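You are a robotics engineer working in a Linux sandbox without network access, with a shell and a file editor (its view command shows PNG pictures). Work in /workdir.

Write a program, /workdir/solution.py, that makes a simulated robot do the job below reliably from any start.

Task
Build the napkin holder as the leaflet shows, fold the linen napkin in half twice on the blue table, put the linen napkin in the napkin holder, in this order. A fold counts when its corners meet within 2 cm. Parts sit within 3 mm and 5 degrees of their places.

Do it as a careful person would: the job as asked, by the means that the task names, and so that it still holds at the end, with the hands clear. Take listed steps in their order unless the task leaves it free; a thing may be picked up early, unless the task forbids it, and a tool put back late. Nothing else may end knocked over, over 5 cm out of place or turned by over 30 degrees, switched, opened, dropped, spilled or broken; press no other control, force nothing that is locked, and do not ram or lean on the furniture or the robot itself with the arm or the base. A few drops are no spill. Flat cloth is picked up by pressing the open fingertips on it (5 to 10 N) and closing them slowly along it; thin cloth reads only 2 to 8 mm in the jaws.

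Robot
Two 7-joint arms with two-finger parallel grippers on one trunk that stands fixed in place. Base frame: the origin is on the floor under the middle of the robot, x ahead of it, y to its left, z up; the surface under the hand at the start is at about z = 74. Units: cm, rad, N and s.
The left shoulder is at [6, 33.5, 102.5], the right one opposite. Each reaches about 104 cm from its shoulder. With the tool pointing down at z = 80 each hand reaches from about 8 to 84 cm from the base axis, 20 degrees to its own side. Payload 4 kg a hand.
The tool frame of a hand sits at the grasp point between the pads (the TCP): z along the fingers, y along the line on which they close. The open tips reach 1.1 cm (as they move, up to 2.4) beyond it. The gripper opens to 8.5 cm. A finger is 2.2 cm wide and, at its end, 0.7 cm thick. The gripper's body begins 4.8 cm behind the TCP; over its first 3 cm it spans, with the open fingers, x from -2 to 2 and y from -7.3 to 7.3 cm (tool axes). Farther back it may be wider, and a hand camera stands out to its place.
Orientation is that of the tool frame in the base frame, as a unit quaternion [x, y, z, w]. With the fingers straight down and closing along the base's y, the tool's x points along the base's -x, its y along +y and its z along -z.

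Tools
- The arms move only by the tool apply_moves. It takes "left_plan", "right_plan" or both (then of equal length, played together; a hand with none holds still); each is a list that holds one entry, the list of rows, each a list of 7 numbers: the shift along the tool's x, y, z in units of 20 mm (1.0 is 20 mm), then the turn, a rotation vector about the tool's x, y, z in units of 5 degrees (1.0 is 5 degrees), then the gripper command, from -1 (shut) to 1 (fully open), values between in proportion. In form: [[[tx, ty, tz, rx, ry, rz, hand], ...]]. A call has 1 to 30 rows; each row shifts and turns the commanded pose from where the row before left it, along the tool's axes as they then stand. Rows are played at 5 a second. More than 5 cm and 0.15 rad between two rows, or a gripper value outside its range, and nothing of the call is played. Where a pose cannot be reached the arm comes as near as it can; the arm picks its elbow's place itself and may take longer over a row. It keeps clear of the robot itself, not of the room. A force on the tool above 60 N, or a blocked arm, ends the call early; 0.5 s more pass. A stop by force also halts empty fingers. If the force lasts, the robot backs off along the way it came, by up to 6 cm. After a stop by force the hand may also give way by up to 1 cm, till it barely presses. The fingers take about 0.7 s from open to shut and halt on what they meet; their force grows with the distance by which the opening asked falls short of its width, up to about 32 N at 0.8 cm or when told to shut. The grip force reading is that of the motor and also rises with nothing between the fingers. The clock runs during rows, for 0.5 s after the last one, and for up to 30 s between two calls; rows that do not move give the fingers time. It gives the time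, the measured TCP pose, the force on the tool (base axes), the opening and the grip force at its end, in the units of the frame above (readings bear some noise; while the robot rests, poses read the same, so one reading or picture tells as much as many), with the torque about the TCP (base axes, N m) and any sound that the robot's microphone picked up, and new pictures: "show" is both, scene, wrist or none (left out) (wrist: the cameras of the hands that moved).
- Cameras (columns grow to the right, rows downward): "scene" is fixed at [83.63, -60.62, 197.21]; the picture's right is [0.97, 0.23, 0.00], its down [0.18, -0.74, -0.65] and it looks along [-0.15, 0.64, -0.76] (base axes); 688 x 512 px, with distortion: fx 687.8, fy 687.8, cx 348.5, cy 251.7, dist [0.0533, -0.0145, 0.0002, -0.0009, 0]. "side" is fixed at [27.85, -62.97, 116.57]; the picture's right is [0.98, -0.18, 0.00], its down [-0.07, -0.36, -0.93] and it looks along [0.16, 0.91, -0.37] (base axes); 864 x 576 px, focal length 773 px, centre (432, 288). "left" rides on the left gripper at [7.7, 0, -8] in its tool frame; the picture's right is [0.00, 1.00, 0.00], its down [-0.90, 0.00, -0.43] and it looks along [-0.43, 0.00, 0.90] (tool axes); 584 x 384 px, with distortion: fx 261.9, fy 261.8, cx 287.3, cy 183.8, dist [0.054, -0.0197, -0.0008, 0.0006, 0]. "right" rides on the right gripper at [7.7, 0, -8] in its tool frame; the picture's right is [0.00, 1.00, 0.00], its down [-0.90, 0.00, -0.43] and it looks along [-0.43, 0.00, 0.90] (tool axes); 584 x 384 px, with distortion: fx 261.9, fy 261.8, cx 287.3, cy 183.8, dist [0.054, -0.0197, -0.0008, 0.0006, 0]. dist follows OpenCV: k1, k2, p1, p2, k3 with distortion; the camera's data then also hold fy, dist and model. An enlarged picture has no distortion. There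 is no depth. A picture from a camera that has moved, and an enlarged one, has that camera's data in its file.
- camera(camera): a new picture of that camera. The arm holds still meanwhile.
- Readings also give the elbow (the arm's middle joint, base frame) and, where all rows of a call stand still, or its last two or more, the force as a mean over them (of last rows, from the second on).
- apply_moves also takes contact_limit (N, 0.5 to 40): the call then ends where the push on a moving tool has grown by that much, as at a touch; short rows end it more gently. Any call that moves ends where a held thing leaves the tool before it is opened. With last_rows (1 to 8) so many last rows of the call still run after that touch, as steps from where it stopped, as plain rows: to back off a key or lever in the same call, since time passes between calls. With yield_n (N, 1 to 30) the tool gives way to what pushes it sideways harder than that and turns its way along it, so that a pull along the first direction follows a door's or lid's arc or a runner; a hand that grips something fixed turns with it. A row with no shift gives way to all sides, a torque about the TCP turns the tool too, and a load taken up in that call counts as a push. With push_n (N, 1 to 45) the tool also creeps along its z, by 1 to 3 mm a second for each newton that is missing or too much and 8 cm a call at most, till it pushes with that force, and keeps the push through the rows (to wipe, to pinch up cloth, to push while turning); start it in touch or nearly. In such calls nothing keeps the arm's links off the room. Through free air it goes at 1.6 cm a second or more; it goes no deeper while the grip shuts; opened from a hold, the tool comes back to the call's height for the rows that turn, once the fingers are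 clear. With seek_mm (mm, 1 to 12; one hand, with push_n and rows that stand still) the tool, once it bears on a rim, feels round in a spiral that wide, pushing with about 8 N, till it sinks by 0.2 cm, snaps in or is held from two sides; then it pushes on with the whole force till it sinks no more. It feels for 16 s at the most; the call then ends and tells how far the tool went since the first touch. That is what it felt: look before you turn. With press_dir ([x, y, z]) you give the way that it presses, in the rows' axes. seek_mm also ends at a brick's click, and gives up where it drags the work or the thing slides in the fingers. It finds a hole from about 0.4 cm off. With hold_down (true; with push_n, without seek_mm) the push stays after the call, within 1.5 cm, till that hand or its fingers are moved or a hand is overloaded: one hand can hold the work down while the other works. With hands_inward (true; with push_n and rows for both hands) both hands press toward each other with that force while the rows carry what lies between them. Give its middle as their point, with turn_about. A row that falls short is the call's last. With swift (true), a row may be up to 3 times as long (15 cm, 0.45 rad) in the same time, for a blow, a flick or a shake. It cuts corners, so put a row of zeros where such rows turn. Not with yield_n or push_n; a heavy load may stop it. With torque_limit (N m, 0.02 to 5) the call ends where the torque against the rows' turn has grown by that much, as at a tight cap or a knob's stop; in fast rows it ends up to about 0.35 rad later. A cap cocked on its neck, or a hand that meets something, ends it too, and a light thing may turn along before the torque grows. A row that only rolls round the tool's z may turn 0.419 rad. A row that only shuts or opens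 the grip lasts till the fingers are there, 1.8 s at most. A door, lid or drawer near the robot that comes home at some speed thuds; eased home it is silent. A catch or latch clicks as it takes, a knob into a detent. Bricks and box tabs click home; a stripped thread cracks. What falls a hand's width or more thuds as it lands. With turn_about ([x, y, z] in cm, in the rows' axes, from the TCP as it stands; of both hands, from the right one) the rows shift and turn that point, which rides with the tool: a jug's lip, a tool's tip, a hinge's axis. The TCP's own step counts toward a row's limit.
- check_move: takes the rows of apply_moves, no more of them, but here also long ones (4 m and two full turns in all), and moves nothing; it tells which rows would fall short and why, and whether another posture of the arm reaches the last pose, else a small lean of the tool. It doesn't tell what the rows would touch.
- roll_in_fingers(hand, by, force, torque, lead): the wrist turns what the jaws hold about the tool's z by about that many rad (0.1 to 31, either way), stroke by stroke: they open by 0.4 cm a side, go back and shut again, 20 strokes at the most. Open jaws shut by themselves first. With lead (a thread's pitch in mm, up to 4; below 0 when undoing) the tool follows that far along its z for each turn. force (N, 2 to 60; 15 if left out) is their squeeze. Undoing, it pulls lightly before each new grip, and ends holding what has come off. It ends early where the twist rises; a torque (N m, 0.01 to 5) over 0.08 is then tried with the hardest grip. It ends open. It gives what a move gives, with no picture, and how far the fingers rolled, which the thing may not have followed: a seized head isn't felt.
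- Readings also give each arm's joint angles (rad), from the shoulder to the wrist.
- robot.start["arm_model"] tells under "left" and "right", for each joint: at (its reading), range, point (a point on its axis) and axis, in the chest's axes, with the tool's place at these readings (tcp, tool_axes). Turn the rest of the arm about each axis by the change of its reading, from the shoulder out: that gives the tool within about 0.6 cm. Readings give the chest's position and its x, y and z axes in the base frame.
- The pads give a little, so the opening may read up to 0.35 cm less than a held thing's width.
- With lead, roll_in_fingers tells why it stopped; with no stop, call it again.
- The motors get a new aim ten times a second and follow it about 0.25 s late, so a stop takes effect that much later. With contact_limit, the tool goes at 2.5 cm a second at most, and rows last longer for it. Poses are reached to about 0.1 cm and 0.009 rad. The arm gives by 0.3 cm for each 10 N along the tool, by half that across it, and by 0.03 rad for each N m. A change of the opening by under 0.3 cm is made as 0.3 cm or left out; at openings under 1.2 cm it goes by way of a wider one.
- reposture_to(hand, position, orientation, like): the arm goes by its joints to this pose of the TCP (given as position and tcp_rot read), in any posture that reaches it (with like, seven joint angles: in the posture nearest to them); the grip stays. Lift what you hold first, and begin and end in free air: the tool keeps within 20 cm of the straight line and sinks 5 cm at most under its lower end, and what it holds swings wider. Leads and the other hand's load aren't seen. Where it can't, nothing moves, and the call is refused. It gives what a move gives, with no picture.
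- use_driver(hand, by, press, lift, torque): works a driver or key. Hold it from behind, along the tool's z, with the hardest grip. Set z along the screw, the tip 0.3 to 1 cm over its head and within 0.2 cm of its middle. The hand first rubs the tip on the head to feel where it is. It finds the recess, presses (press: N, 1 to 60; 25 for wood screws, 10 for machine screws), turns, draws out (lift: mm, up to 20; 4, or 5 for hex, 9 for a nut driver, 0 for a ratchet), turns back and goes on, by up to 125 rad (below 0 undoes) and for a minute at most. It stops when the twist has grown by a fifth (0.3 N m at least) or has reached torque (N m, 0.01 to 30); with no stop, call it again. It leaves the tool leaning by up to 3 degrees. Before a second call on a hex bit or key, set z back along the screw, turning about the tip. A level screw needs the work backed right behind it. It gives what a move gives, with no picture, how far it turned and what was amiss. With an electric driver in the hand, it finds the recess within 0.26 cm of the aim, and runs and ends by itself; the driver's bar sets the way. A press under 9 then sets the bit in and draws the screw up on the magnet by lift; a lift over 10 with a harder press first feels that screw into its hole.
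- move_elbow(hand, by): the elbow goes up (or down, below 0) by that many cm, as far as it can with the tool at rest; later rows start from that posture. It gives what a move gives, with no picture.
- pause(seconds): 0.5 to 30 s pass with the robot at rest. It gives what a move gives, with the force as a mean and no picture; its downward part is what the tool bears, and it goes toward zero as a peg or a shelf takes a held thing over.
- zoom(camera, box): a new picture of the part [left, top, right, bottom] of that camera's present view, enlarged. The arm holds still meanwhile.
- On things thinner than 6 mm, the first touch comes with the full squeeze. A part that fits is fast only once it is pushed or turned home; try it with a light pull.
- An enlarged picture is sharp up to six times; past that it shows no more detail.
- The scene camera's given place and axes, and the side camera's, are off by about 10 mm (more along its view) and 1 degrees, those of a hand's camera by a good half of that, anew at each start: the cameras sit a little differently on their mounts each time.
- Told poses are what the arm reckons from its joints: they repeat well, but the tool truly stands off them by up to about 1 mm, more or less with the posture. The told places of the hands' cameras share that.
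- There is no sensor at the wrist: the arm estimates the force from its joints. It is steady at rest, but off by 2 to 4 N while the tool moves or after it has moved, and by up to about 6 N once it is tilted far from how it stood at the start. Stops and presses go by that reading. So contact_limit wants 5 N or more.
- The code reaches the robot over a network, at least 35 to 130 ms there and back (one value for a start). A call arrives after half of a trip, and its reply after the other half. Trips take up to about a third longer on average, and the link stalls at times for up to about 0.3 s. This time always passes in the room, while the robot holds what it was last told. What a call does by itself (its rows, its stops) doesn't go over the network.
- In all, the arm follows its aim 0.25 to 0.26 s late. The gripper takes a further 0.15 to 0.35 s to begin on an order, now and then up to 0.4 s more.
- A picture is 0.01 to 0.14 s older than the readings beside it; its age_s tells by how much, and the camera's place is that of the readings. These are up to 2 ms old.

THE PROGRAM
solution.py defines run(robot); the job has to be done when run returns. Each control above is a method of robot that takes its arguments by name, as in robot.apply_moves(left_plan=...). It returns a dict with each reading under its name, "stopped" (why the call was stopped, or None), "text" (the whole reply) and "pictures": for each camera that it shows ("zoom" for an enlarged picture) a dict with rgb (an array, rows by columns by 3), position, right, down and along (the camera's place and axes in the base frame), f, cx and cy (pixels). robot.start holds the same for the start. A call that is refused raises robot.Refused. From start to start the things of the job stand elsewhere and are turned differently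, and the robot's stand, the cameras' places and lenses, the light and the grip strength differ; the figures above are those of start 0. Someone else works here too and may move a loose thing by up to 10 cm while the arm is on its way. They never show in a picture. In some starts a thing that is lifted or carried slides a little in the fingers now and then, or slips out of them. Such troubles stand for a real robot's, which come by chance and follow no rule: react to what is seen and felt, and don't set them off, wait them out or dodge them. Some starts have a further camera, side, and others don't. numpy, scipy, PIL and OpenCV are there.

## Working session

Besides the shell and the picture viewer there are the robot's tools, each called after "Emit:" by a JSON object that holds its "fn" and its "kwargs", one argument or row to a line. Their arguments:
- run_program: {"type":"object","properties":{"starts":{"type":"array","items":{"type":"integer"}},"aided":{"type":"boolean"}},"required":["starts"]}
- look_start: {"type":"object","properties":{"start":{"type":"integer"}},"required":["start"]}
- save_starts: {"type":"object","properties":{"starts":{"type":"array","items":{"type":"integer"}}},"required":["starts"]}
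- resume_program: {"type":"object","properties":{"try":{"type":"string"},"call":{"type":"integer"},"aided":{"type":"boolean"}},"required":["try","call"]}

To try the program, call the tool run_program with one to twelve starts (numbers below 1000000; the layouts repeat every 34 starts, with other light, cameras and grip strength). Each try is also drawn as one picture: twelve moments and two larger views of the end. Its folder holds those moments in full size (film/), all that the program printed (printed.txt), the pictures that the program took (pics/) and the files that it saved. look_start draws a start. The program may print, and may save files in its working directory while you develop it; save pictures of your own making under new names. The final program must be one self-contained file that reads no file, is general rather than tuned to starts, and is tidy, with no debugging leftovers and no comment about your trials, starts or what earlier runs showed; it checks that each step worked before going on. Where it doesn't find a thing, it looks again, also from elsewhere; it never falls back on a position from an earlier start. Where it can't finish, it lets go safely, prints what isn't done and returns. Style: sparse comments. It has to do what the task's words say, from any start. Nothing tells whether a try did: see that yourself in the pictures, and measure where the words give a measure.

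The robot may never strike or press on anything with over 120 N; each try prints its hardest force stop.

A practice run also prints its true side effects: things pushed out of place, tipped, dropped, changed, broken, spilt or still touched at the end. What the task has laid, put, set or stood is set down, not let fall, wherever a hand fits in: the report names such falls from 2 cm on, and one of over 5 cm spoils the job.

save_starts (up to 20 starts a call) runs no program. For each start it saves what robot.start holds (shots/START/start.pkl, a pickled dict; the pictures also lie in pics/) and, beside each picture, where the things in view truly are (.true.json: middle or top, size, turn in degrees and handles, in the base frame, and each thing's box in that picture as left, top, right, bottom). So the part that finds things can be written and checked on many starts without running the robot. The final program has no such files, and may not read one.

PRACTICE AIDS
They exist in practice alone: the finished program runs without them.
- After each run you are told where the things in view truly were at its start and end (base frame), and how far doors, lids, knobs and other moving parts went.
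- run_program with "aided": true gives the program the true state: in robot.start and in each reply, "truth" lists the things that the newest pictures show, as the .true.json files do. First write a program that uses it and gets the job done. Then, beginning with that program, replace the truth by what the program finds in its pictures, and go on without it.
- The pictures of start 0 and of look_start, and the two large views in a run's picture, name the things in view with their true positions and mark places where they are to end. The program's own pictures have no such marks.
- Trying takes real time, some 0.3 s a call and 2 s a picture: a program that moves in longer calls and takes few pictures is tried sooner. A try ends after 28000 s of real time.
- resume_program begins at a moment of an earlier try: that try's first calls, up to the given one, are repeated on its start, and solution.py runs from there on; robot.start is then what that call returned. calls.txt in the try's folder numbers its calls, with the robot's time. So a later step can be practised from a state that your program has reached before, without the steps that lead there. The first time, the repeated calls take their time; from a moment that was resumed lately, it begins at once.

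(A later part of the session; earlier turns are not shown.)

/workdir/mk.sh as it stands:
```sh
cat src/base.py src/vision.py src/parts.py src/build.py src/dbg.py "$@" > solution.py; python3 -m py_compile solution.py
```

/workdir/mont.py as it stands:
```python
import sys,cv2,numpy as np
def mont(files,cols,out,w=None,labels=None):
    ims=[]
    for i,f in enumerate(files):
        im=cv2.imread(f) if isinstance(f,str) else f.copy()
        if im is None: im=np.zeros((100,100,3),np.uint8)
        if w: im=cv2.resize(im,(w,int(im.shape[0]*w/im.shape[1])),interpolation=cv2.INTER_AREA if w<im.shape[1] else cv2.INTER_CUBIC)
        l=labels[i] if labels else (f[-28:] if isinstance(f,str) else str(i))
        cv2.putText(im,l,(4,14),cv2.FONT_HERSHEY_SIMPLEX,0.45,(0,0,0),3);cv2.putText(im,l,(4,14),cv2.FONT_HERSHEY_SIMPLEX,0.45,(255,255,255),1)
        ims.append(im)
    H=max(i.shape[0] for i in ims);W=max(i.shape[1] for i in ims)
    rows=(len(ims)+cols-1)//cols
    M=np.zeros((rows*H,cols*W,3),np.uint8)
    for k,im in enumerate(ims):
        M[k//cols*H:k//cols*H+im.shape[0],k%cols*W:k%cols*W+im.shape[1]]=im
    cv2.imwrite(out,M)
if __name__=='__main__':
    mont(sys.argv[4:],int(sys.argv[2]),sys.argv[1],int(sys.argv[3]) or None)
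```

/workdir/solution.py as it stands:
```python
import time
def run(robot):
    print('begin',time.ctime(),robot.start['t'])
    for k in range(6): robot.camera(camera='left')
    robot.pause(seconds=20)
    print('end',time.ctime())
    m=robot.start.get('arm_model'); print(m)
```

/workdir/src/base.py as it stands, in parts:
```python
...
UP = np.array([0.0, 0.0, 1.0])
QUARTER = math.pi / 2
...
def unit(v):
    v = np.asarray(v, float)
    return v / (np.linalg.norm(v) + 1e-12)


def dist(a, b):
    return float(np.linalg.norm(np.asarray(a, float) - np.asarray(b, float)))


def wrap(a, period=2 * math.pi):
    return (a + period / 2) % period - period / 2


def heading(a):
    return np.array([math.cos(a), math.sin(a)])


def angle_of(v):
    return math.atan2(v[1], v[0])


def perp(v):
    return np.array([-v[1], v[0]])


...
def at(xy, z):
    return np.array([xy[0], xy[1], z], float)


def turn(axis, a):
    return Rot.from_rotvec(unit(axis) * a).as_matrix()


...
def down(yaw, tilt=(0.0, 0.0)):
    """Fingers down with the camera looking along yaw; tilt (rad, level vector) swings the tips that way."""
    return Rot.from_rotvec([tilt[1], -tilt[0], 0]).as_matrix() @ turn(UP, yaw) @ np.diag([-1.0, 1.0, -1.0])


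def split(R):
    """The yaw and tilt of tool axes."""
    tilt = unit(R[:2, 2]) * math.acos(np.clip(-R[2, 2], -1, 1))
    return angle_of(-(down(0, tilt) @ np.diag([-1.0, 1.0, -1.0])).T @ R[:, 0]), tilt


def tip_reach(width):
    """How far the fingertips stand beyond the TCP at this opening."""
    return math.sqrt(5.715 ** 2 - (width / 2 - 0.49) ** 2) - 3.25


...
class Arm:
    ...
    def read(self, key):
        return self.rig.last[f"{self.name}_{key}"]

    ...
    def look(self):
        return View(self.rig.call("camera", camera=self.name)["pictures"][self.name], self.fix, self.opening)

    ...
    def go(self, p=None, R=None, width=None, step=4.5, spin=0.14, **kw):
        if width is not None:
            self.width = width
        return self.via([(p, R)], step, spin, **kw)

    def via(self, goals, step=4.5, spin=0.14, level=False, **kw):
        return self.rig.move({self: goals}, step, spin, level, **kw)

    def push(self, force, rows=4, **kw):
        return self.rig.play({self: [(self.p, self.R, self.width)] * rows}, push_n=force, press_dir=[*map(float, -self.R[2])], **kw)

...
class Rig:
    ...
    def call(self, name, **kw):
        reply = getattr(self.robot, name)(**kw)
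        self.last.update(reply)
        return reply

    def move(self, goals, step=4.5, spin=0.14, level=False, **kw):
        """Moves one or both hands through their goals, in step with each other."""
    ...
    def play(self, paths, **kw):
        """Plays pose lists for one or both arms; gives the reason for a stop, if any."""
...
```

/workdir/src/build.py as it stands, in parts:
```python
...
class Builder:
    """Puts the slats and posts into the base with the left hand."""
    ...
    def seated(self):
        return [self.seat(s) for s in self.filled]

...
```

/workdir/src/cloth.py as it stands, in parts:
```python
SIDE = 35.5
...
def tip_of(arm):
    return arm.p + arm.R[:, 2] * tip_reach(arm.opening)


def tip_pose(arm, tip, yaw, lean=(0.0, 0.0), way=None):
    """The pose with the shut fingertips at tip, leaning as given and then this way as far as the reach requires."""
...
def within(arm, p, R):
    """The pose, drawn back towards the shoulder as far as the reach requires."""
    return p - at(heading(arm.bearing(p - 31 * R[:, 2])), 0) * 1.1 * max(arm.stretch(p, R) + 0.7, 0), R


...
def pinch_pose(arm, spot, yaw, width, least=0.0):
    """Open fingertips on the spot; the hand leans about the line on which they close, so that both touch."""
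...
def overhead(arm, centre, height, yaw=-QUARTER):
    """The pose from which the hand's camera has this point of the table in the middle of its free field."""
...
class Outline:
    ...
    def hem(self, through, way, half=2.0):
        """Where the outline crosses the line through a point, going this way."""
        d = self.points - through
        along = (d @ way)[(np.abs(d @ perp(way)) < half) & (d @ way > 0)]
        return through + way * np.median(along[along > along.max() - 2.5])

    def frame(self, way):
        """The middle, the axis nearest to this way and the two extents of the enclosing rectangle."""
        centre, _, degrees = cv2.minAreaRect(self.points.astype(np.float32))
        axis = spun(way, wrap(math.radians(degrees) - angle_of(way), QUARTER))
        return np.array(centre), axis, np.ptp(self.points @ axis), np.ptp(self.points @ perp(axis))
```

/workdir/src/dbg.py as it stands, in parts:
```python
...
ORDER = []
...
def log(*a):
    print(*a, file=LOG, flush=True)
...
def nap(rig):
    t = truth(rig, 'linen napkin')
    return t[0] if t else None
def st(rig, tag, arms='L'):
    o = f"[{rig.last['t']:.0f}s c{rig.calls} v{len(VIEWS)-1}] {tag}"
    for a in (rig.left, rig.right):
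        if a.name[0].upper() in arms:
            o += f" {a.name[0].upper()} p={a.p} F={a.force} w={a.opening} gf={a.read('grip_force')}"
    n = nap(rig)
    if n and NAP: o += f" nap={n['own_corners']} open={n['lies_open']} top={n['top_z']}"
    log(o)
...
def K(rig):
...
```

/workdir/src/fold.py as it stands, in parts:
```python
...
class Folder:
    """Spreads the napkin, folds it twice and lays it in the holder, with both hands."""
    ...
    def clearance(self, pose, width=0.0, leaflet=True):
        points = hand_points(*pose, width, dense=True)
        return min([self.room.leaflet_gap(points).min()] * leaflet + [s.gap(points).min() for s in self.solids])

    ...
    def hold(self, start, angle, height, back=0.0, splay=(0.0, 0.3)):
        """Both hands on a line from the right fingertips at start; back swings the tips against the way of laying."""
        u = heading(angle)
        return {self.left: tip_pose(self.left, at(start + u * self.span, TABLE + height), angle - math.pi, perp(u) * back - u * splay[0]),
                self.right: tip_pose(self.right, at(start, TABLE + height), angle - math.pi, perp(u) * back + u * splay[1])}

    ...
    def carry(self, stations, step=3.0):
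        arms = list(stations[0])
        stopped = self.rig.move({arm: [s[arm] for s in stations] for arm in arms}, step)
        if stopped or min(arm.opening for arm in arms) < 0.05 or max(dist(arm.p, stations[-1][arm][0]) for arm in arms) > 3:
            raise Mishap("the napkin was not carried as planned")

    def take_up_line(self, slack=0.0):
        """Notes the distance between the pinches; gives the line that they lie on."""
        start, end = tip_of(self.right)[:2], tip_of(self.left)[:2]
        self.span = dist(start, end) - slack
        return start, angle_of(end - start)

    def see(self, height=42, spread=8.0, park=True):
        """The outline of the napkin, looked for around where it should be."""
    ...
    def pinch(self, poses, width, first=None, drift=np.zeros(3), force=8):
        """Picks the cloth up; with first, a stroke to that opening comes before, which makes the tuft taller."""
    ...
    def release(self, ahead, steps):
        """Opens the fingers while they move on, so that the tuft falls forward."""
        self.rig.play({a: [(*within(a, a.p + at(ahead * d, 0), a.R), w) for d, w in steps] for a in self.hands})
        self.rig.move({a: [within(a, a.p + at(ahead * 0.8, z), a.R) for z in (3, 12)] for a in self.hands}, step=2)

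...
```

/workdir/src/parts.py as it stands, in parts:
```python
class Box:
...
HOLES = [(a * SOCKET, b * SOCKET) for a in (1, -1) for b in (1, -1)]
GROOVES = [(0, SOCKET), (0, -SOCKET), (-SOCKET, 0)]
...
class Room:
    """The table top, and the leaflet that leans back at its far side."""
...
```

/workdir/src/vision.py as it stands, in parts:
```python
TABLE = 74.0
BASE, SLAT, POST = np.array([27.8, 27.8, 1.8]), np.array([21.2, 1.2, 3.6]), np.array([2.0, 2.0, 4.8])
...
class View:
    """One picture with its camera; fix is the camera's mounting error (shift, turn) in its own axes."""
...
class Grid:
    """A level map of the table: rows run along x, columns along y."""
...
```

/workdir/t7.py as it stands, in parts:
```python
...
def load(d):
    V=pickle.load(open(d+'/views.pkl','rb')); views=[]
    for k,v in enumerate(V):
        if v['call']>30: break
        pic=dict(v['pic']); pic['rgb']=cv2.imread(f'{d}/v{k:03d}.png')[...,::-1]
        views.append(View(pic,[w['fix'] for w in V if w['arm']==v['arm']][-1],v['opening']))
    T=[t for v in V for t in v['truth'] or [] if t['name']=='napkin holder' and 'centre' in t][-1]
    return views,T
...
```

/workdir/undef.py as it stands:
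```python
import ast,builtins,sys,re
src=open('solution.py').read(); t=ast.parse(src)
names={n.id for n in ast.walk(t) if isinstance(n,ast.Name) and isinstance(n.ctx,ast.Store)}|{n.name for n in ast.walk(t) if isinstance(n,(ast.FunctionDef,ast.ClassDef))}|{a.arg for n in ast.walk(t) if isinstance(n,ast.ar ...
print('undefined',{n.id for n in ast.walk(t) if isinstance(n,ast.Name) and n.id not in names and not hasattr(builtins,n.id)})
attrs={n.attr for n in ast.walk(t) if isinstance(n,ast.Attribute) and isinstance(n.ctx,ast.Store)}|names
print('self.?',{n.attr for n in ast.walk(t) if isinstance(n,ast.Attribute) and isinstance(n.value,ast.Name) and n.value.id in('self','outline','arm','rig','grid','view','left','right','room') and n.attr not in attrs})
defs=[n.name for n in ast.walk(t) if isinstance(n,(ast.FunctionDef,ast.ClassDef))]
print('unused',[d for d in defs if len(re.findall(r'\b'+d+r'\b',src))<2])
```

```bash
cd /workdir; cat > keep.py <<'E'
# usage: keep.py RUN_start.. ; stores what a resumed try needs
import sys,pickle,os
src=''.join(open(f'src/{n}.py').read() for n in ('base','vision','parts')); exec(src)
S=pickle.load(open('states.pkl','rb')) if os.path.exists('states.pkl') else {}
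for r in sys.argv[1:]:
    V=pickle.load(open(f'runs/{r}/views.pkl','rb')); fix={v['arm']:v['fix'] for v in V}; views=[]
    for k,v in enumerate(V[:14]):
        pic=dict(v['pic']); pic['rgb']=cv2.imread(f'runs/{r}/v{k:03d}.png')[...,::-1]; views.append(View(pic,fix[v['arm']],v['opening']))
    room=Room(views); T=[t for v in V for t in v['truth'] if t['name']=='napkin holder' and 'centre' in t][-1]
    times={float(l.split()[1]) for l in open(f'runs/{r}/calls.txt')}
    S[r]=dict(room={k:v for k,v in room.__dict__.items() if k!='grid'},base=T,fix=fix,times=times); print(r,room.near,room.foot,T)
pickle.dump(S,open('states.pkl','wb'))
E
python3 keep.py 047_start0 047_start16 047_start19 047_start25
cat > res.py <<'E'

def restore(robot, name):
    s=pickle.load(open('/workdir/states.pkl','rb'))[name]
    rig=Rig(robot); rig.left.fix,rig.right.fix=s['fix']['left'],s['fix']['right']
    room=Room.__new__(Room); room.__dict__.update(s['room']); room.grid=Grid((14, -22), (96, 112), 0.3)
    b=Builder(rig); b.room=room; b.base=Box(BASE,s['base']['centre'],turn(UP,math.radians(s['base']['yaw']))); b.filled=GROOVES+HOLES
    for a in (rig.left,rig.right): a.width=a.opening if a.opening>1.4 else 0
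    return rig,b,Folder(rig,room,b.base,b.seated())
def snap(f,tag,cams='L'):
    rig=f.rig
    for c in cams:
        if c in 'LR': (rig.left if c=='L' else rig.right).look()
        else: rig.call('camera',camera={'S':'scene','D':'side'}[c])
    n=nap(rig); k=np.array(n['own_corners'])[ORDER] if n and ORDER else None
    st(rig,f"{tag} w {rig.left.opening} {rig.right.opening} tips {tip_of(rig.left)} {tip_of(rig.right)} j7 {rig.left.q[6]:.2f} {rig.right.q[6]:.2f} K {str(k.tolist()).replace(' ','') if k is not None else ''} top {n and n['top_z']}",'')
def order(rig):
    k=np.array(nap(rig)['own_corners']); near=np.argsort(k[:,0]); a,b=near[:2]
    for c,d in ((near[2],near[3]),(near[3],near[2])):
        if abs(a-d) in (1,3) and abs(b-c) in (1,3): ORDER[:]=[a,b,c,d]
E
cat > exp.py <<'E'

def jaw_pose(lower, R, width, up):
    """The pose with the lower fingertip's pad edge at this point; up is the way to the other finger."""
    return lower + up * width / 2 - R[:, 2] * tip_reach(width), R
def across_pads(R):
    return R[:, 1] * np.sign(R[2, 1])
def run(robot):
    rig,b,f=restore(robot,'047_start0'); left,right=rig.left,rig.right
    ORDER[:]=[0,1,2,3]
    f.where=np.array([f.near+19,f.lane+9]); o=f.see(40,0)
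    middle,n,length,width=o.frame(X); u=perp(n); yaw=angle_of(n)
    end=o.hem(middle,-n,6)+n*0.25
    crease=o.hem(end+n*2.2,-u,1.0); hem=o.hem(end+n*4,u,2.5)-u*0.25
    K0=end+u*(u@(hem-end)); log('K0',K0,'crease',crease)
    pose=pinch_pose(right,at(crease+u*1.0,TABLE),yaw,3.8); log('clear',f.clearance(pose,3.8))
    f.pinch({right:pose},3.8,drift=at(u*1.9,0)); snap(f,'R','R')
    right.go(right.p+UP*0.6)
    shift=-n*(K0[0]-f.near+3.4)
    pose=pinch_pose(left,at(K0+n*(3.4+2.0)-u*3.5,TABLE),yaw-math.pi,4.0); left.width=4
    left.via([(pose[0]+UP*8,pose[1]),(pose[0]+UP*2,None)]); left.go(pose[0]+UP*0.3,step=0.7); left.push(6,rows=5)
    rig.move({a:[(a.p+at(shift,0),None)] for a in f.hands},step=0.8)
    left.go(left.p+UP*3); f.where=f.where+shift
    left.width=8.5; left.go(*overhead(left,f.where+u*3,36)); snap(f,'dragged','LD')
    K0=K0+shift; K1=K0+n*(SIDE-0.1); log('K0',K0,'K1',K1)
    lean,W=0.85,6.5
    R=down(yaw-math.pi,-u*lean); m=across_pads(R); grip=K0+n*0.95-u*1.9
    left.width=W
    left.via([jaw_pose(at(grip+u*5,TABLE+z),R,W,m) for z in (8,2)])
    left.go(*jaw_pose(at(grip+u*5,TABLE-3.8),R,W,m),step=1.0,contact_limit=10); snap(f,'beside')
    left.go(*jaw_pose(at(grip+u*0.3,TABLE-3.8),R,W,m),step=1.2); snap(f,'under','LD')
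    left.go(*jaw_pose(at(grip,TABLE),R,W,m),step=1.0); snap(f,'raised')
    ws=list(np.linspace(W,0,9))
    rig.play({left:[(*jaw_pose(at(grip,TABLE),R,w0,m),w1) for w0,w1 in zip(ws+[0,0],ws[1:]+[0,0,0])]}); snap(f,'shut','LD')
    mid=(K0+K1)/2; r=dist(K0,K1)/2
    side={a:u@(tip_of(a)[:2]-K0) for a in f.hands}; deep={a:n@(tip_of(a)[:2]-K0) for a in f.hands}; log(side.values(),deep.values())
    def station(t):
        a=math.pi*t; E=at(mid-n*r*math.cos(a),TABLE+1.3*min(1,4*t)+0.72*r*math.sin(a)); into=at(n*math.cos(a),-math.sin(a))
        tips={h:E+into*deep[h]+at(u*side[h],0) for h in f.hands}
        return {left:tip_pose(left,tips[left],yaw-math.pi+(math.pi-0.35)*t,-u*lean),right:tip_pose(right,tips[right],yaw-math.pi*t,u*0.55*min(1,3*t))}
    log('clear',[round(min(f.clearance(p) for p in station(t).values()),1) for t in np.linspace(0,1,9)])
    f.carry([station(t) for t in (0.125,0.25,0.375,0.5)],2.0); snap(f,'top','LD')
    f.carry([station(t) for t in (0.625,0.75,0.875,1.0)],2.0); snap(f,'placed','LRD')
    plans={}
    for a in f.hands:
        tip,R=tip_of(a),a.R; m=across_pads(R)
        plans[a]=[(*jaw_pose(tip,R,w0,m),w1) for w0,w1 in ((0.7,0),(1.4,0.7),(2.0,1.4),(2,2),(2,2),(2,2))]
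    rig.play(plans); snap(f,'opened','LR')
    rig.move({left:[(left.p+at(u*3.5,0.3),None),(left.p+at(u*5-n*3,8),None)],right:[within(right,right.p+at(-u*2.5,2),right.R),within(right,right.p+at(-u*4-n*4,10),right.R)]},step=1.2)
    f.where=mid+n*9-u*9; o=f.see(34,0); snap(f,'F2','D')
E
sh mk.sh src/cloth.py src/fold.py res.py exp.py; python3 undef.py 2>&1 | tail -3
```

```text
047_start0 35.00000000000005 [73.4 45.8] {'name': 'napkin holder', 'centre': [56.2, 6.6, 74.9], 'size': [27.8, 27.8, 1.8], 'yaw': -7.0, 'tilt': 0, 'foot_top_z': [74.0, 75.8]}
047_start16 29.900000000000038 [70.4 52.1] {'name': 'napkin holder', 'centre': [48.1, 4.5, 74.9], 'size': [27.8, 27.8, 1.8], 'yaw': 175.0, 'tilt': 0, 'foot_top_z': [74.0, 75.8]}
047_start19 29.900000000000038 [73.1 38.3] {'name': 'napkin holder', 'centre': [44.5, 4.0, 74.9], 'size': [27.8, 27.8, 1.8], 'yaw': 83.0, 'tilt': 0, 'foot_top_z': [74.0, 75.8]}
047_start25 35.00000000000005 [76.1 43.1] {'name': 'napkin holder', 'centre': [52.4, 6.7, 74.9], 'size': [27.8, 27.8, 1.8], 'yaw': 92.0, 'tilt': 0, 'foot_top_z': [74.0, 75.8]}
undefined {'LIMIT', 'SWEEPS'}
self.? {'__dict__'}
unused ['make_room', 'build']
```

Emit:
{"fn": "resume_program", "kwargs": {
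  "try": "047_start0",
  "call": 219,
  "aided": true
}}

```text
start 0: the program ran to its end; ended at 481 s after 41 calls; force stops 0; side effects: none; picture: runs/050_start0/film.png
truly, at the start (base frame, cm): napkin holder middle [56.6, 6.3, 74.9], turned -6.0 degrees; corner post middle [38.2, 51.1, 76.4], turned 84.0 degrees; corner post middle [47.1, 35.6, 76.4], turned -125.0 degrees; corner post middle [53.5, 60.1, 76.4], turned 125.0 degrees; corner post middle [42.2, 47.5, 76.4], turned -111.0 degrees; side slat middle [56.8, 28.4, 75.8], turned -163.0 degrees; side slat middle [47.7, 41.4, 75.8], turned 179.0 degrees; side slat middle [65.4, 47.4, 75.8], turned -89.0 degrees; linen napkin middle [57.0, 71.2, 76.2], its own corners [[57.9, 68.5, 74.6], [64.5, 63.5, 74.9], [65.4, 71.6, 77.6], [42.3, 77.5, 74.2]], 24% lying open; blue table top [68.5, 49.0, 74.0], turned 180.0 degrees; napkin holder top [56.6, 6.3, 75.8], turned -6.0 degrees
truly, at the end (base frame, cm): napkin holder middle [56.2, 6.6, 74.9], turned -7.0 degrees; corner post middle [42.6, -4.0, 77.0], turned 83.0 degrees; corner post middle [69.9, 17.1, 77.0], turned -97.0 degrees; corner post middle [66.8, -7.1, 77.0], turned 83.0 degrees; corner post middle [45.6, 20.2, 77.0], turned -97.0 degrees; side slat middle [68.3, 5.0, 76.7], turned -97.0 degrees; side slat middle [57.7, 18.6, 76.7], turned 173.0 degrees; side slat middle [44.1, 8.1, 76.7], turned -97.0 degrees; linen napkin middle [58.8, 34.4, 74.3], its own corners [[66.8, 43.7, 75.2], [67.8, 42.7, 75.0], [65.8, 41.6, 74.1], [66.4, 41.9, 74.1]], 27% lying open; blue table top [68.5, 49.0, 74.0], turned 180.0 degrees; napkin holder top [56.2, 6.6, 75.8], turned -7.0 degrees; leaflet middle [82.6, 46.7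, 87.3], turned -85.0 degrees
```

```bash
cd /workdir; cut -c1-330 runs/050_start0/log.txt; ls runs/050_start0 runs/050_start0/pics | tr '\n' ' ' | sed 's/[0-9a-z_]*\.json //g'; cd runs/050_start0; python3 ../../mont.py /tmp/m.png 4 480 v0*.png
```

```text
[424s c2 v0] seen area 0.511 M [53.81 33.85] a -0.00 size 36.43 18.55 hidden 0 F1 near [0.5 0.2 0. ] far [0.5 0.3 0. ] z [74.1 74.1 74.1 74.1]
K0 [36.1  42.72] crease [38.22 24.75]
clear 4.344666855027721
[435s c6 v0] pinched r [38.35 27.7  74.11] lean 0.00 F 8.2 w 0.21
[435s c7 v1] R w 8.53 0.21 tips [ 53.47  36.41 104.95] [38.35 27.7  74.11] j7 -1.73 1.93 K [[35.8,42.7,74.1],[35.4,42.6,74.1],[70.5,41.8,74.1],[71.1,42.1,74.1]] top 75.4
[448s c16 v2] dragged w 8.53 0.21 tips [ 48.82  38.49 100.96] [33.35 27.7  74.13] j7 -1.67 1.83 K [[31.5,42.8,72.6],[32.0,42.7,71.5],[65.9,41.7,74.1],[66.4,41.9,74.1]] top 75.4
K0 [31.1  42.74] K1 [66.5  42.58]
[456s c19 v3] beside w 6.51 0.21 tips [32.04 43.66 72.64] [33.34 27.71 74.13] j7 0.43 1.83 K [[31.4,42.8,72.7],[32.0,42.7,71.5],[65.9,41.7,74.1],[66.4,41.9,74.1]] top 75.4
[458s c22 v4] under w 6.51 0.21 tips [31.98 39.02 72.6 ] [33.34 27.71 74.12] j7 0.36 1.83 K [[31.4,42.8,72.7],[31.9,42.6,71.6],[65.9,41.7,74.1],[66.4,41.9,74.1]] top 75.4
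[459s c24 v5] raised w 6.51 0.21 tips [32.08 38.73 76.46] [33.34 27.71 74.13] j7 0.35 1.83 K [[31.0,42.6,75.6],[30.7,42.2,75.2],[65.9,41.7,74.1],[66.4,41.9,74.1]] top 75.8
[462s c27 v6] shut w 0.21 0.21 tips [31.95 40.63 74.23] [33.32 27.73 74.13] j7 0.40 1.83 K [[31.2,42.9,76.2],[30.8,42.2,75.5],[65.9,41.7,74.1],[66.4,41.9,74.1]] top 76.2
dict_values([np.float64(-2.1075837948072427), np.float64(-14.996197354756807)]) dict_values([np.float64(0.855197584633804), np.float64(2.2944457500871955)])
clear [np.float64(9.5), np.float64(10.3), np.float64(8.9), np.float64(7.5), np.float64(8.2), np.float64(8.9), np.float64(6.9), np.float64(2.8), np.float64(-0.1)]
[467s c30 v7] top w 0.21 0.21 tips [49.05 40.49 86.85] [48.58 27.71 85.55] j7 -0.86 0.93 K [[49.0,42.3,89.2],[48.8,41.2,89.1],[65.8,41.6,74.1],[66.4,41.9,74.1]] top 89.2
[471s c34 v9] placed w 0.21 0.21 tips [65.6  40.53 75.42] [64.3  27.47 75.48] j7 -2.19 -0.31 K [[65.9,42.7,77.4],[66.9,41.8,77.1],[65.9,41.6,74.0],[66.5,41.9,74.1]] top 77.4
[473s c37 v11] opened w 1.99 1.95 tips [65.26 40.09 76.02] [64.24 28.09 75.74] j7 -2.18 -0.34 K [[65.8,42.8,77.4],[66.8,41.5,77.4],[65.8,41.6,74.1],[66.4,41.8,74.1]] top 77.4
[480s c40 v12] seen area 0.268 M [58.87 33.61] a 0.03 size 18.97 19.55 hidden 0 F2 max 2.6 x [ 0.1  1.1 -0.9 -0.3] y [ 1.2  0.2 -0.9 -0.6] z [75.2 75.  74.1 74.1] top 75.9
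[480s c41 v12] F2 w 8.53 1.95 tips [57.73 34.44 98.92] [51.31  1.59 97.54] j7 -1.69 0.30 K [[66.8,43.7,75.2],[67.8,42.7,75.0],[65.8,41.6,74.1],[66.4,41.9,74.1]] top 75.9
runs/050_start0: calls.txt film film.png log.txt pics printed.txt solution.py v000.png v001.png v002.png v003.png v004.png v005.png v006.png v007.png v008.png v009.png v010.png v011.png v012.png views.pkl  runs/050_start0/pics: 259_left.png 261_left.png 267_right.png 275_left.png 276_side.png 280_left.png 282_left.png 283_side.png 285_left.png 287_left.png 288_side.png 290_left.png 291_side.png 293_left.png 294_right.png 295_side.png 297_left.png 298_right.png 302_left.png 303_side.png 
```

View /tmp/m.png

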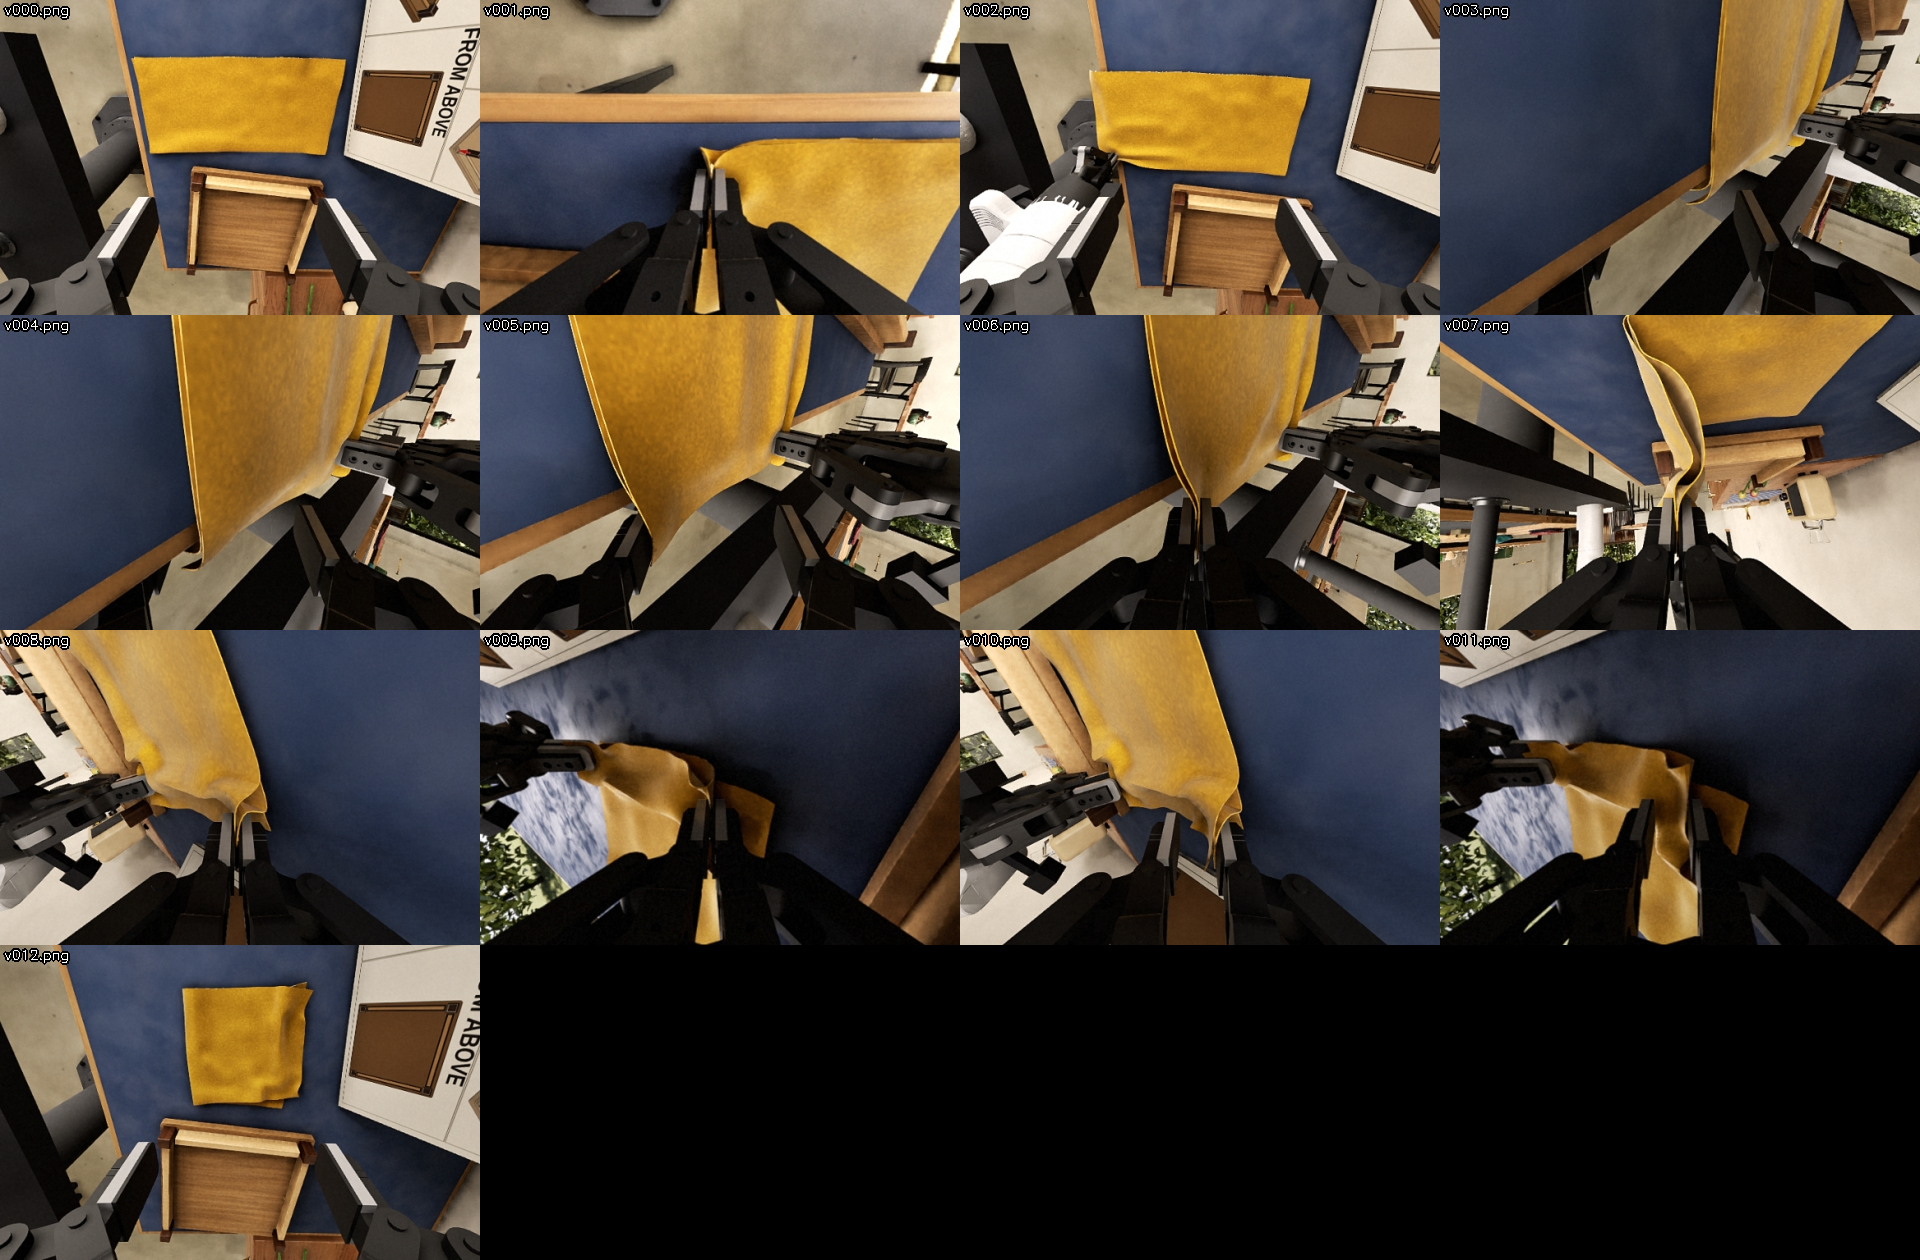

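```bash
cd /workdir; cat > exp.py <<'E'

def jaw_pose(lower, R, width):
    """The pose with the lower fingertip's pad edge at this point."""
    return lower + R[:, 1] * np.sign(R[2, 1]) * width / 2 - R[:, 2] * tip_reach(width), R
def run(robot):
    rig,b,f=restore(robot,'047_start0'); left,right=rig.left,rig.right
    ORDER[:]=[0,1,2,3]
    f.where=np.array([f.near+19,f.lane+9]); o=f.see(40,0)
    middle,n,length,width=o.frame(X); u=perp(n); yaw=angle_of(n)
    end=o.hem(middle,-n,6)+n*0.4
    crease=o.hem(end+n*2.2,-u,1.0); hem=o.hem(end+n*4,u,2.5)-u*0.25
    K0=end+u*(u@(hem-end))
    f.pinch({right:pinch_pose(right,at(crease+u*0.9,TABLE),yaw,3.6)},3.6,drift=at(u*1.8,0))
    shift=-n*(K0[0]-f.near+3.4)
    pose=pinch_pose(left,at(K0+n*(3.4+2.0)-u*3.5,TABLE),yaw-math.pi,4.0); left.width=4
    rig.move({left:[(pose[0]+UP*8,pose[1]),(pose[0]+UP*2,None)],right:[(right.p+UP*0.6,None)]*2}); left.go(pose[0]+UP*0.3,step=0.7); left.push(6,rows=5)
    rig.move({a:[(a.p+at(shift,0),None)] for a in f.hands},step=0.8)
    left.go(left.p+UP*3); f.where=f.where+shift+u*3
    o=f.see(36,0,park=False); snap(f,'dragged','')
    a,c=(o.hem(middle+shift+n*d,u,2.5)-u*0.25 for d in (-11,13)); n=unit(c-a); u=perp(n); yaw=angle_of(n)
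    K1=o.hem(c-u*3.5,n,2.5)+u*3.5-n*0.4; K0=K1-n*(SIDE-0.2); log('K0',K0,'K1',K1)
    W=6.5
    R=down(yaw-math.pi,-u*0.9); flat=down(yaw-math.pi,-u*1.25); grip=K0+n*0.95-u*2.0
    left.width=W
    left.via([jaw_pose(at(grip+u*5,TABLE+z),R,W) for z in (8,2)])
    left.via([jaw_pose(at(grip+u*d,TABLE-3.8),R,W) for d in (5,0.2)],step=1.0,contact_limit=10)
    left.via([jaw_pose(at(grip+u*0.1,TABLE-1),R,W),jaw_pose(at(grip-u*0.1,TABLE+1.2),flat,W)],step=1.0,spin=0.08); snap(f,'raised')
    ws=list(np.linspace(W,0,9))
    rig.play({left:[(*jaw_pose(at(grip-u*0.1,TABLE+1.2),flat,w0),w1) for w0,w1 in zip(ws+[0,0],ws[1:]+[0,0,0])]}); snap(f,'shut','L')
    K1=K1-n*0.7; mid=(K0+K1)/2; r=dist(K0,K1)/2
    side={a:u@(tip_of(a)[:2]-K0) for a in f.hands}; deep={left:0.95,right:2.2}; log(list(side.values()))
    def station(t):
        a=math.pi*t; E=at(mid-n*r*math.cos(a),TABLE+1.1+0.72*r*math.sin(a)); into=at(n*math.cos(a),-math.sin(a))
        tips={h:E+into*deep[h]+at(u*(side[h]-t*(0.1 if h is left else 0.3)),0) for h in f.hands}
        return {left:tip_pose(left,tips[left],yaw-math.pi+(math.pi-0.05)*t,-u*(1.2-0.25*t)),right:tip_pose(right,tips[right],yaw-math.pi*t,u*0.6*min(1,3*t))}
    f.carry([station(t/8) for t in range(1,9)],2.0); snap(f,'placed','L')
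    plans={}
    for a in f.hands:
        tip,R=tip_of(a),a.R
        plans[a]=[(*jaw_pose(tip,R,w0),w1) for w0,w1 in ((0.7,0),(1.4,0.7),(2.0,1.4),(2,2),(2,2))]
    rig.play(plans)
    rig.move({left:[(left.p+at(u*3.5,0.1),None),(left.p+at(u*5-n*3,8),None)],right:[within(right,right.p+at(-u*3,1.5),right.R),within(right,right.p+at(-u*4-n*4,10),right.R)]},step=1.2)
    f.where=mid+n*9-u*9; o=f.see(34,0); snap(f,'F2','')
    middle, axis, _, width = o.frame(X)
    u, yaw, poses = perp(axis), angle_of(axis) - QUARTER, {}
    for arm, side, least in ((right, -1, 0.3), (left, 1, 0.0)):
        spot = o.hem(middle + u * side * (width / 2 - 2.2), -axis, 0.8) + axis * 2.5
        poses[arm] = pinch_pose(arm, at(spot, TABLE), yaw, 6.4, least)
    f.pinch(poses, 6.4, drift=at(3.2 * axis, 0)); snap(f,'plowed')
    start, angle = f.take_up_line()
    f.carry([f.hold(start + axis, angle, 8), f.hold(start + axis * 5, angle, 20)]); snap(f,'hung')
    angle = QUARTER + wrap(f.base.yaw, QUARTER)
    u = heading(angle)
    ahead, start = -perp(u), f.base.centre[:2] - u * f.span / 2
    f.carry([f.hold(start + ahead * d, angle, h, b) for d, h, b in ((-23, 20, 0), (-23, 13, 0), (-11, 10, 0.1), (-3, 7, 0.2), (4, 3.4, 0.3))]); snap(f,'in')
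    f.release(ahead, ((0, 0.6), (0.2, 1.5), (0.8, 2.5), (1.5, 3.5), (2.2, 4), (3, 4)))
    left.width=8.5; rig.move({right:[(right.p+UP*5,None),((26,-34,108),down(-2.5))],left:[(left.p+UP*5,None),overhead(left,f.base.centre[:2],32)]}); snap(f,'end'); log(K(rig))
E
sh mk.sh src/cloth.py src/fold.py res.py exp.py
```

```text
(no output)
```

Emit:
{"fn": "resume_program", "kwargs": {
  "try": "047_start0",
  "call": 219,
  "aided": true
}}

```text
start 0: the program ran to its end; ended at 506 s after 39 calls; force stops 0; side effects: none; picture: runs/051_start0/film.png
truly, at the start (base frame, cm): napkin holder middle [56.6, 6.3, 74.9], turned -6.0 degrees; corner post middle [38.2, 51.1, 76.4], turned 84.0 degrees; corner post middle [47.1, 35.6, 76.4], turned -125.0 degrees; corner post middle [53.5, 60.1, 76.4], turned 125.0 degrees; corner post middle [42.2, 47.5, 76.4], turned -111.0 degrees; side slat middle [56.8, 28.4, 75.8], turned -163.0 degrees; side slat middle [47.7, 41.4, 75.8], turned 179.0 degrees; side slat middle [65.4, 47.4, 75.8], turned -89.0 degrees; linen napkin middle [57.0, 71.2, 76.2], its own corners [[57.9, 68.5, 74.6], [64.5, 63.5, 74.9], [65.4, 71.6, 77.6], [42.3, 77.5, 74.2]], 24% lying open; blue table top [68.5, 49.0, 74.0], turned 180.0 degrees; napkin holder top [56.6, 6.3, 75.8], turned -6.0 degrees
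truly, at the end (base frame, cm): napkin holder middle [56.2, 6.6, 74.9], turned -7.0 degrees; corner post middle [42.6, -4.0, 77.0], turned 83.0 degrees; corner post middle [69.9, 17.1, 77.0], turned -97.0 degrees; corner post middle [66.8, -7.1, 77.0], turned 83.0 degrees; corner post middle [45.6, 20.2, 77.0], turned -97.0 degrees; side slat middle [68.3, 5.0, 76.7], turned -97.0 degrees; side slat middle [57.7, 18.7, 76.7], turned 173.0 degrees; side slat middle [44.1, 8.1, 76.7], turned -97.0 degrees; linen napkin middle [56.2, 6.5, 76.2], its own corners [[48.7, 15.1, 75.9], [50.9, 16.7, 75.9], [48.6, 15.6, 76.4], [48.7, 16.0, 76.0]], 26% lying open; blue table top [68.5, 49.0, 74.0], turned 180.0 degrees; napkin holder top [56.2, 6.6, 75.8], turned -7.0 degrees
```

```bash
cd /workdir; cut -c1-300 runs/051_start0/log.txt; cd runs/051_start0; python3 ../../mont.py /tmp/m.png 4 440 v00[2-9].png v01*.png
```

```text
[424s c2 v0] seen area 0.512 M [53.8  33.94] a -0.01 size 36.33 18.60 hidden 0 F1 near [0.5 0.2 0. ] far [0.5 0.3 0. ] z [74.1 74.1 74.1 74.1]
[435s c6 v0] pinched r [38.5  27.62 74.12] lean 0.00 F 7.4 w 0.21
[447s c13 v1] seen area 0.427 M [50.31 33.5 ] a -0.06 size 31.25 18.43 hidden 86 F1 near [-1.1 -0.4  0.9] far [0.4 0.3 0. ] z [72.1 71.2 74.1 74.1]
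[447s c13 v1] dragged w 8.53 0.21 tips [ 48.59  38.47 100.94] [33.16 27.52 74.1 ] j7 -1.67 1.83 K [[31.0,42.4,72.1],[32.1,42.8,71.2],[65.4,41.2,74.1],[65.8,41.5,74.1]] top 75.4
K0 [30.49 43.05] K1 [65.76 41.48]
[459s c17 v2] raised w 6.51 0.21 tips [31.32 39.97 78.29] [33.17 27.54 74.1 ] j7 0.49 1.83 K [[30.5,42.2,76.2],[30.6,42.4,75.7],[65.4,41.2,74.1],[65.8,41.5,74.1]] top 76.2
[462s c19 v3] shut w 0.21 0.21 tips [31.3  40.85 75.19] [33.17 27.54 74.1 ] j7 0.54 1.83 K [[31.1,42.4,75.7],[31.0,42.5,75.7],[65.4,41.2,74.1],[65.8,41.5,74.1]] top 75.8
[np.float64(-2.163416057848409), np.float64(-15.375221992703949)]
[470s c22 v4] placed w 0.21 0.21 tips [63.99 39.17 75.11] [62.27 26.07 75.66] j7 -2.42 -0.33 K [[64.1,40.6,76.0],[64.7,40.6,76.1],[65.6,41.3,74.1],[66.1,41.6,74.1]] top 77.7
[479s c26 v5] seen area 0.260 M [56.86 33.45] a -0.06 size 18.54 18.60 hidden 0 F2 max 1.1 x [ 0.1 -0.4 -0.1  0.4] y [-0.5  0.4 -0.1  0.2] z [74.3 74.8 74.1 74.1] top 76.8
[479s c26 v5] F2 w 8.53 1.99 tips [56.45 33.67 99.05] [51.36  1.52 97.55] j7 -1.71 0.32 K [[65.8,40.9,74.3],[65.3,41.8,74.8],[65.6,41.3,74.1],[66.1,41.6,74.1]] top 76.8
[489s c30 v5] pinched r [52.97 28.25 74.56] lean 0.30 F 8.2 w 0.63 l [54.04 40.75 74.25] lean 0.00 F 7.5 w 0.76
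[489s c31 v6] plowed w 0.76 0.63 tips [54.04 40.75 74.25] [52.97 28.25 74.56] j7 -1.63 0.72 K [[66.2,40.9,74.3],[65.6,41.9,74.8],[65.9,41.4,74.1],[66.4,41.6,74.1]] top 77.3
[492s c33 v7] hung w 0.4 0.4 tips [59.05 40.39 93.61] [58.16 27.71 92.92] j7 -1.51 0.73 K [[59.3,41.6,80.3],[59.7,43.3,82.2],[57.5,42.2,80.4],[58.0,42.5,80.3]] top 96.8
[498s c35 v8] in w 0.4 0.4 tips [60.93 12.37 77.37] [59.35 -0.15 77.37] j7 -1.90 1.14 K [[48.7,15.1,75.9],[50.9,16.7,75.9],[48.7,15.7,76.4],[48.8,16.0,76.1]] top 80.4
[506s c39 v9] end w 8.53 3.99 tips [56.14  6.99 96.98] [ 25.93 -33.97 105.59] j7 -2.22 0.69 K [[48.7,15.1,75.9],[50.9,16.7,75.9],[48.6,15.6,76.4],[48.7,16.0,76.0]] top 78.1
F2 max 2.7 x [-0.5  1.7 -0.6 -0.5] y [-0.8  0.8 -0.2  0.2] z [75.9 75.9 76.4 76. ] top 78.1[ WARN:0@0.054] global loadsave.cpp:275 findDecoder imread_('v01*.png'): can't open/read file: check file path/integrity
```

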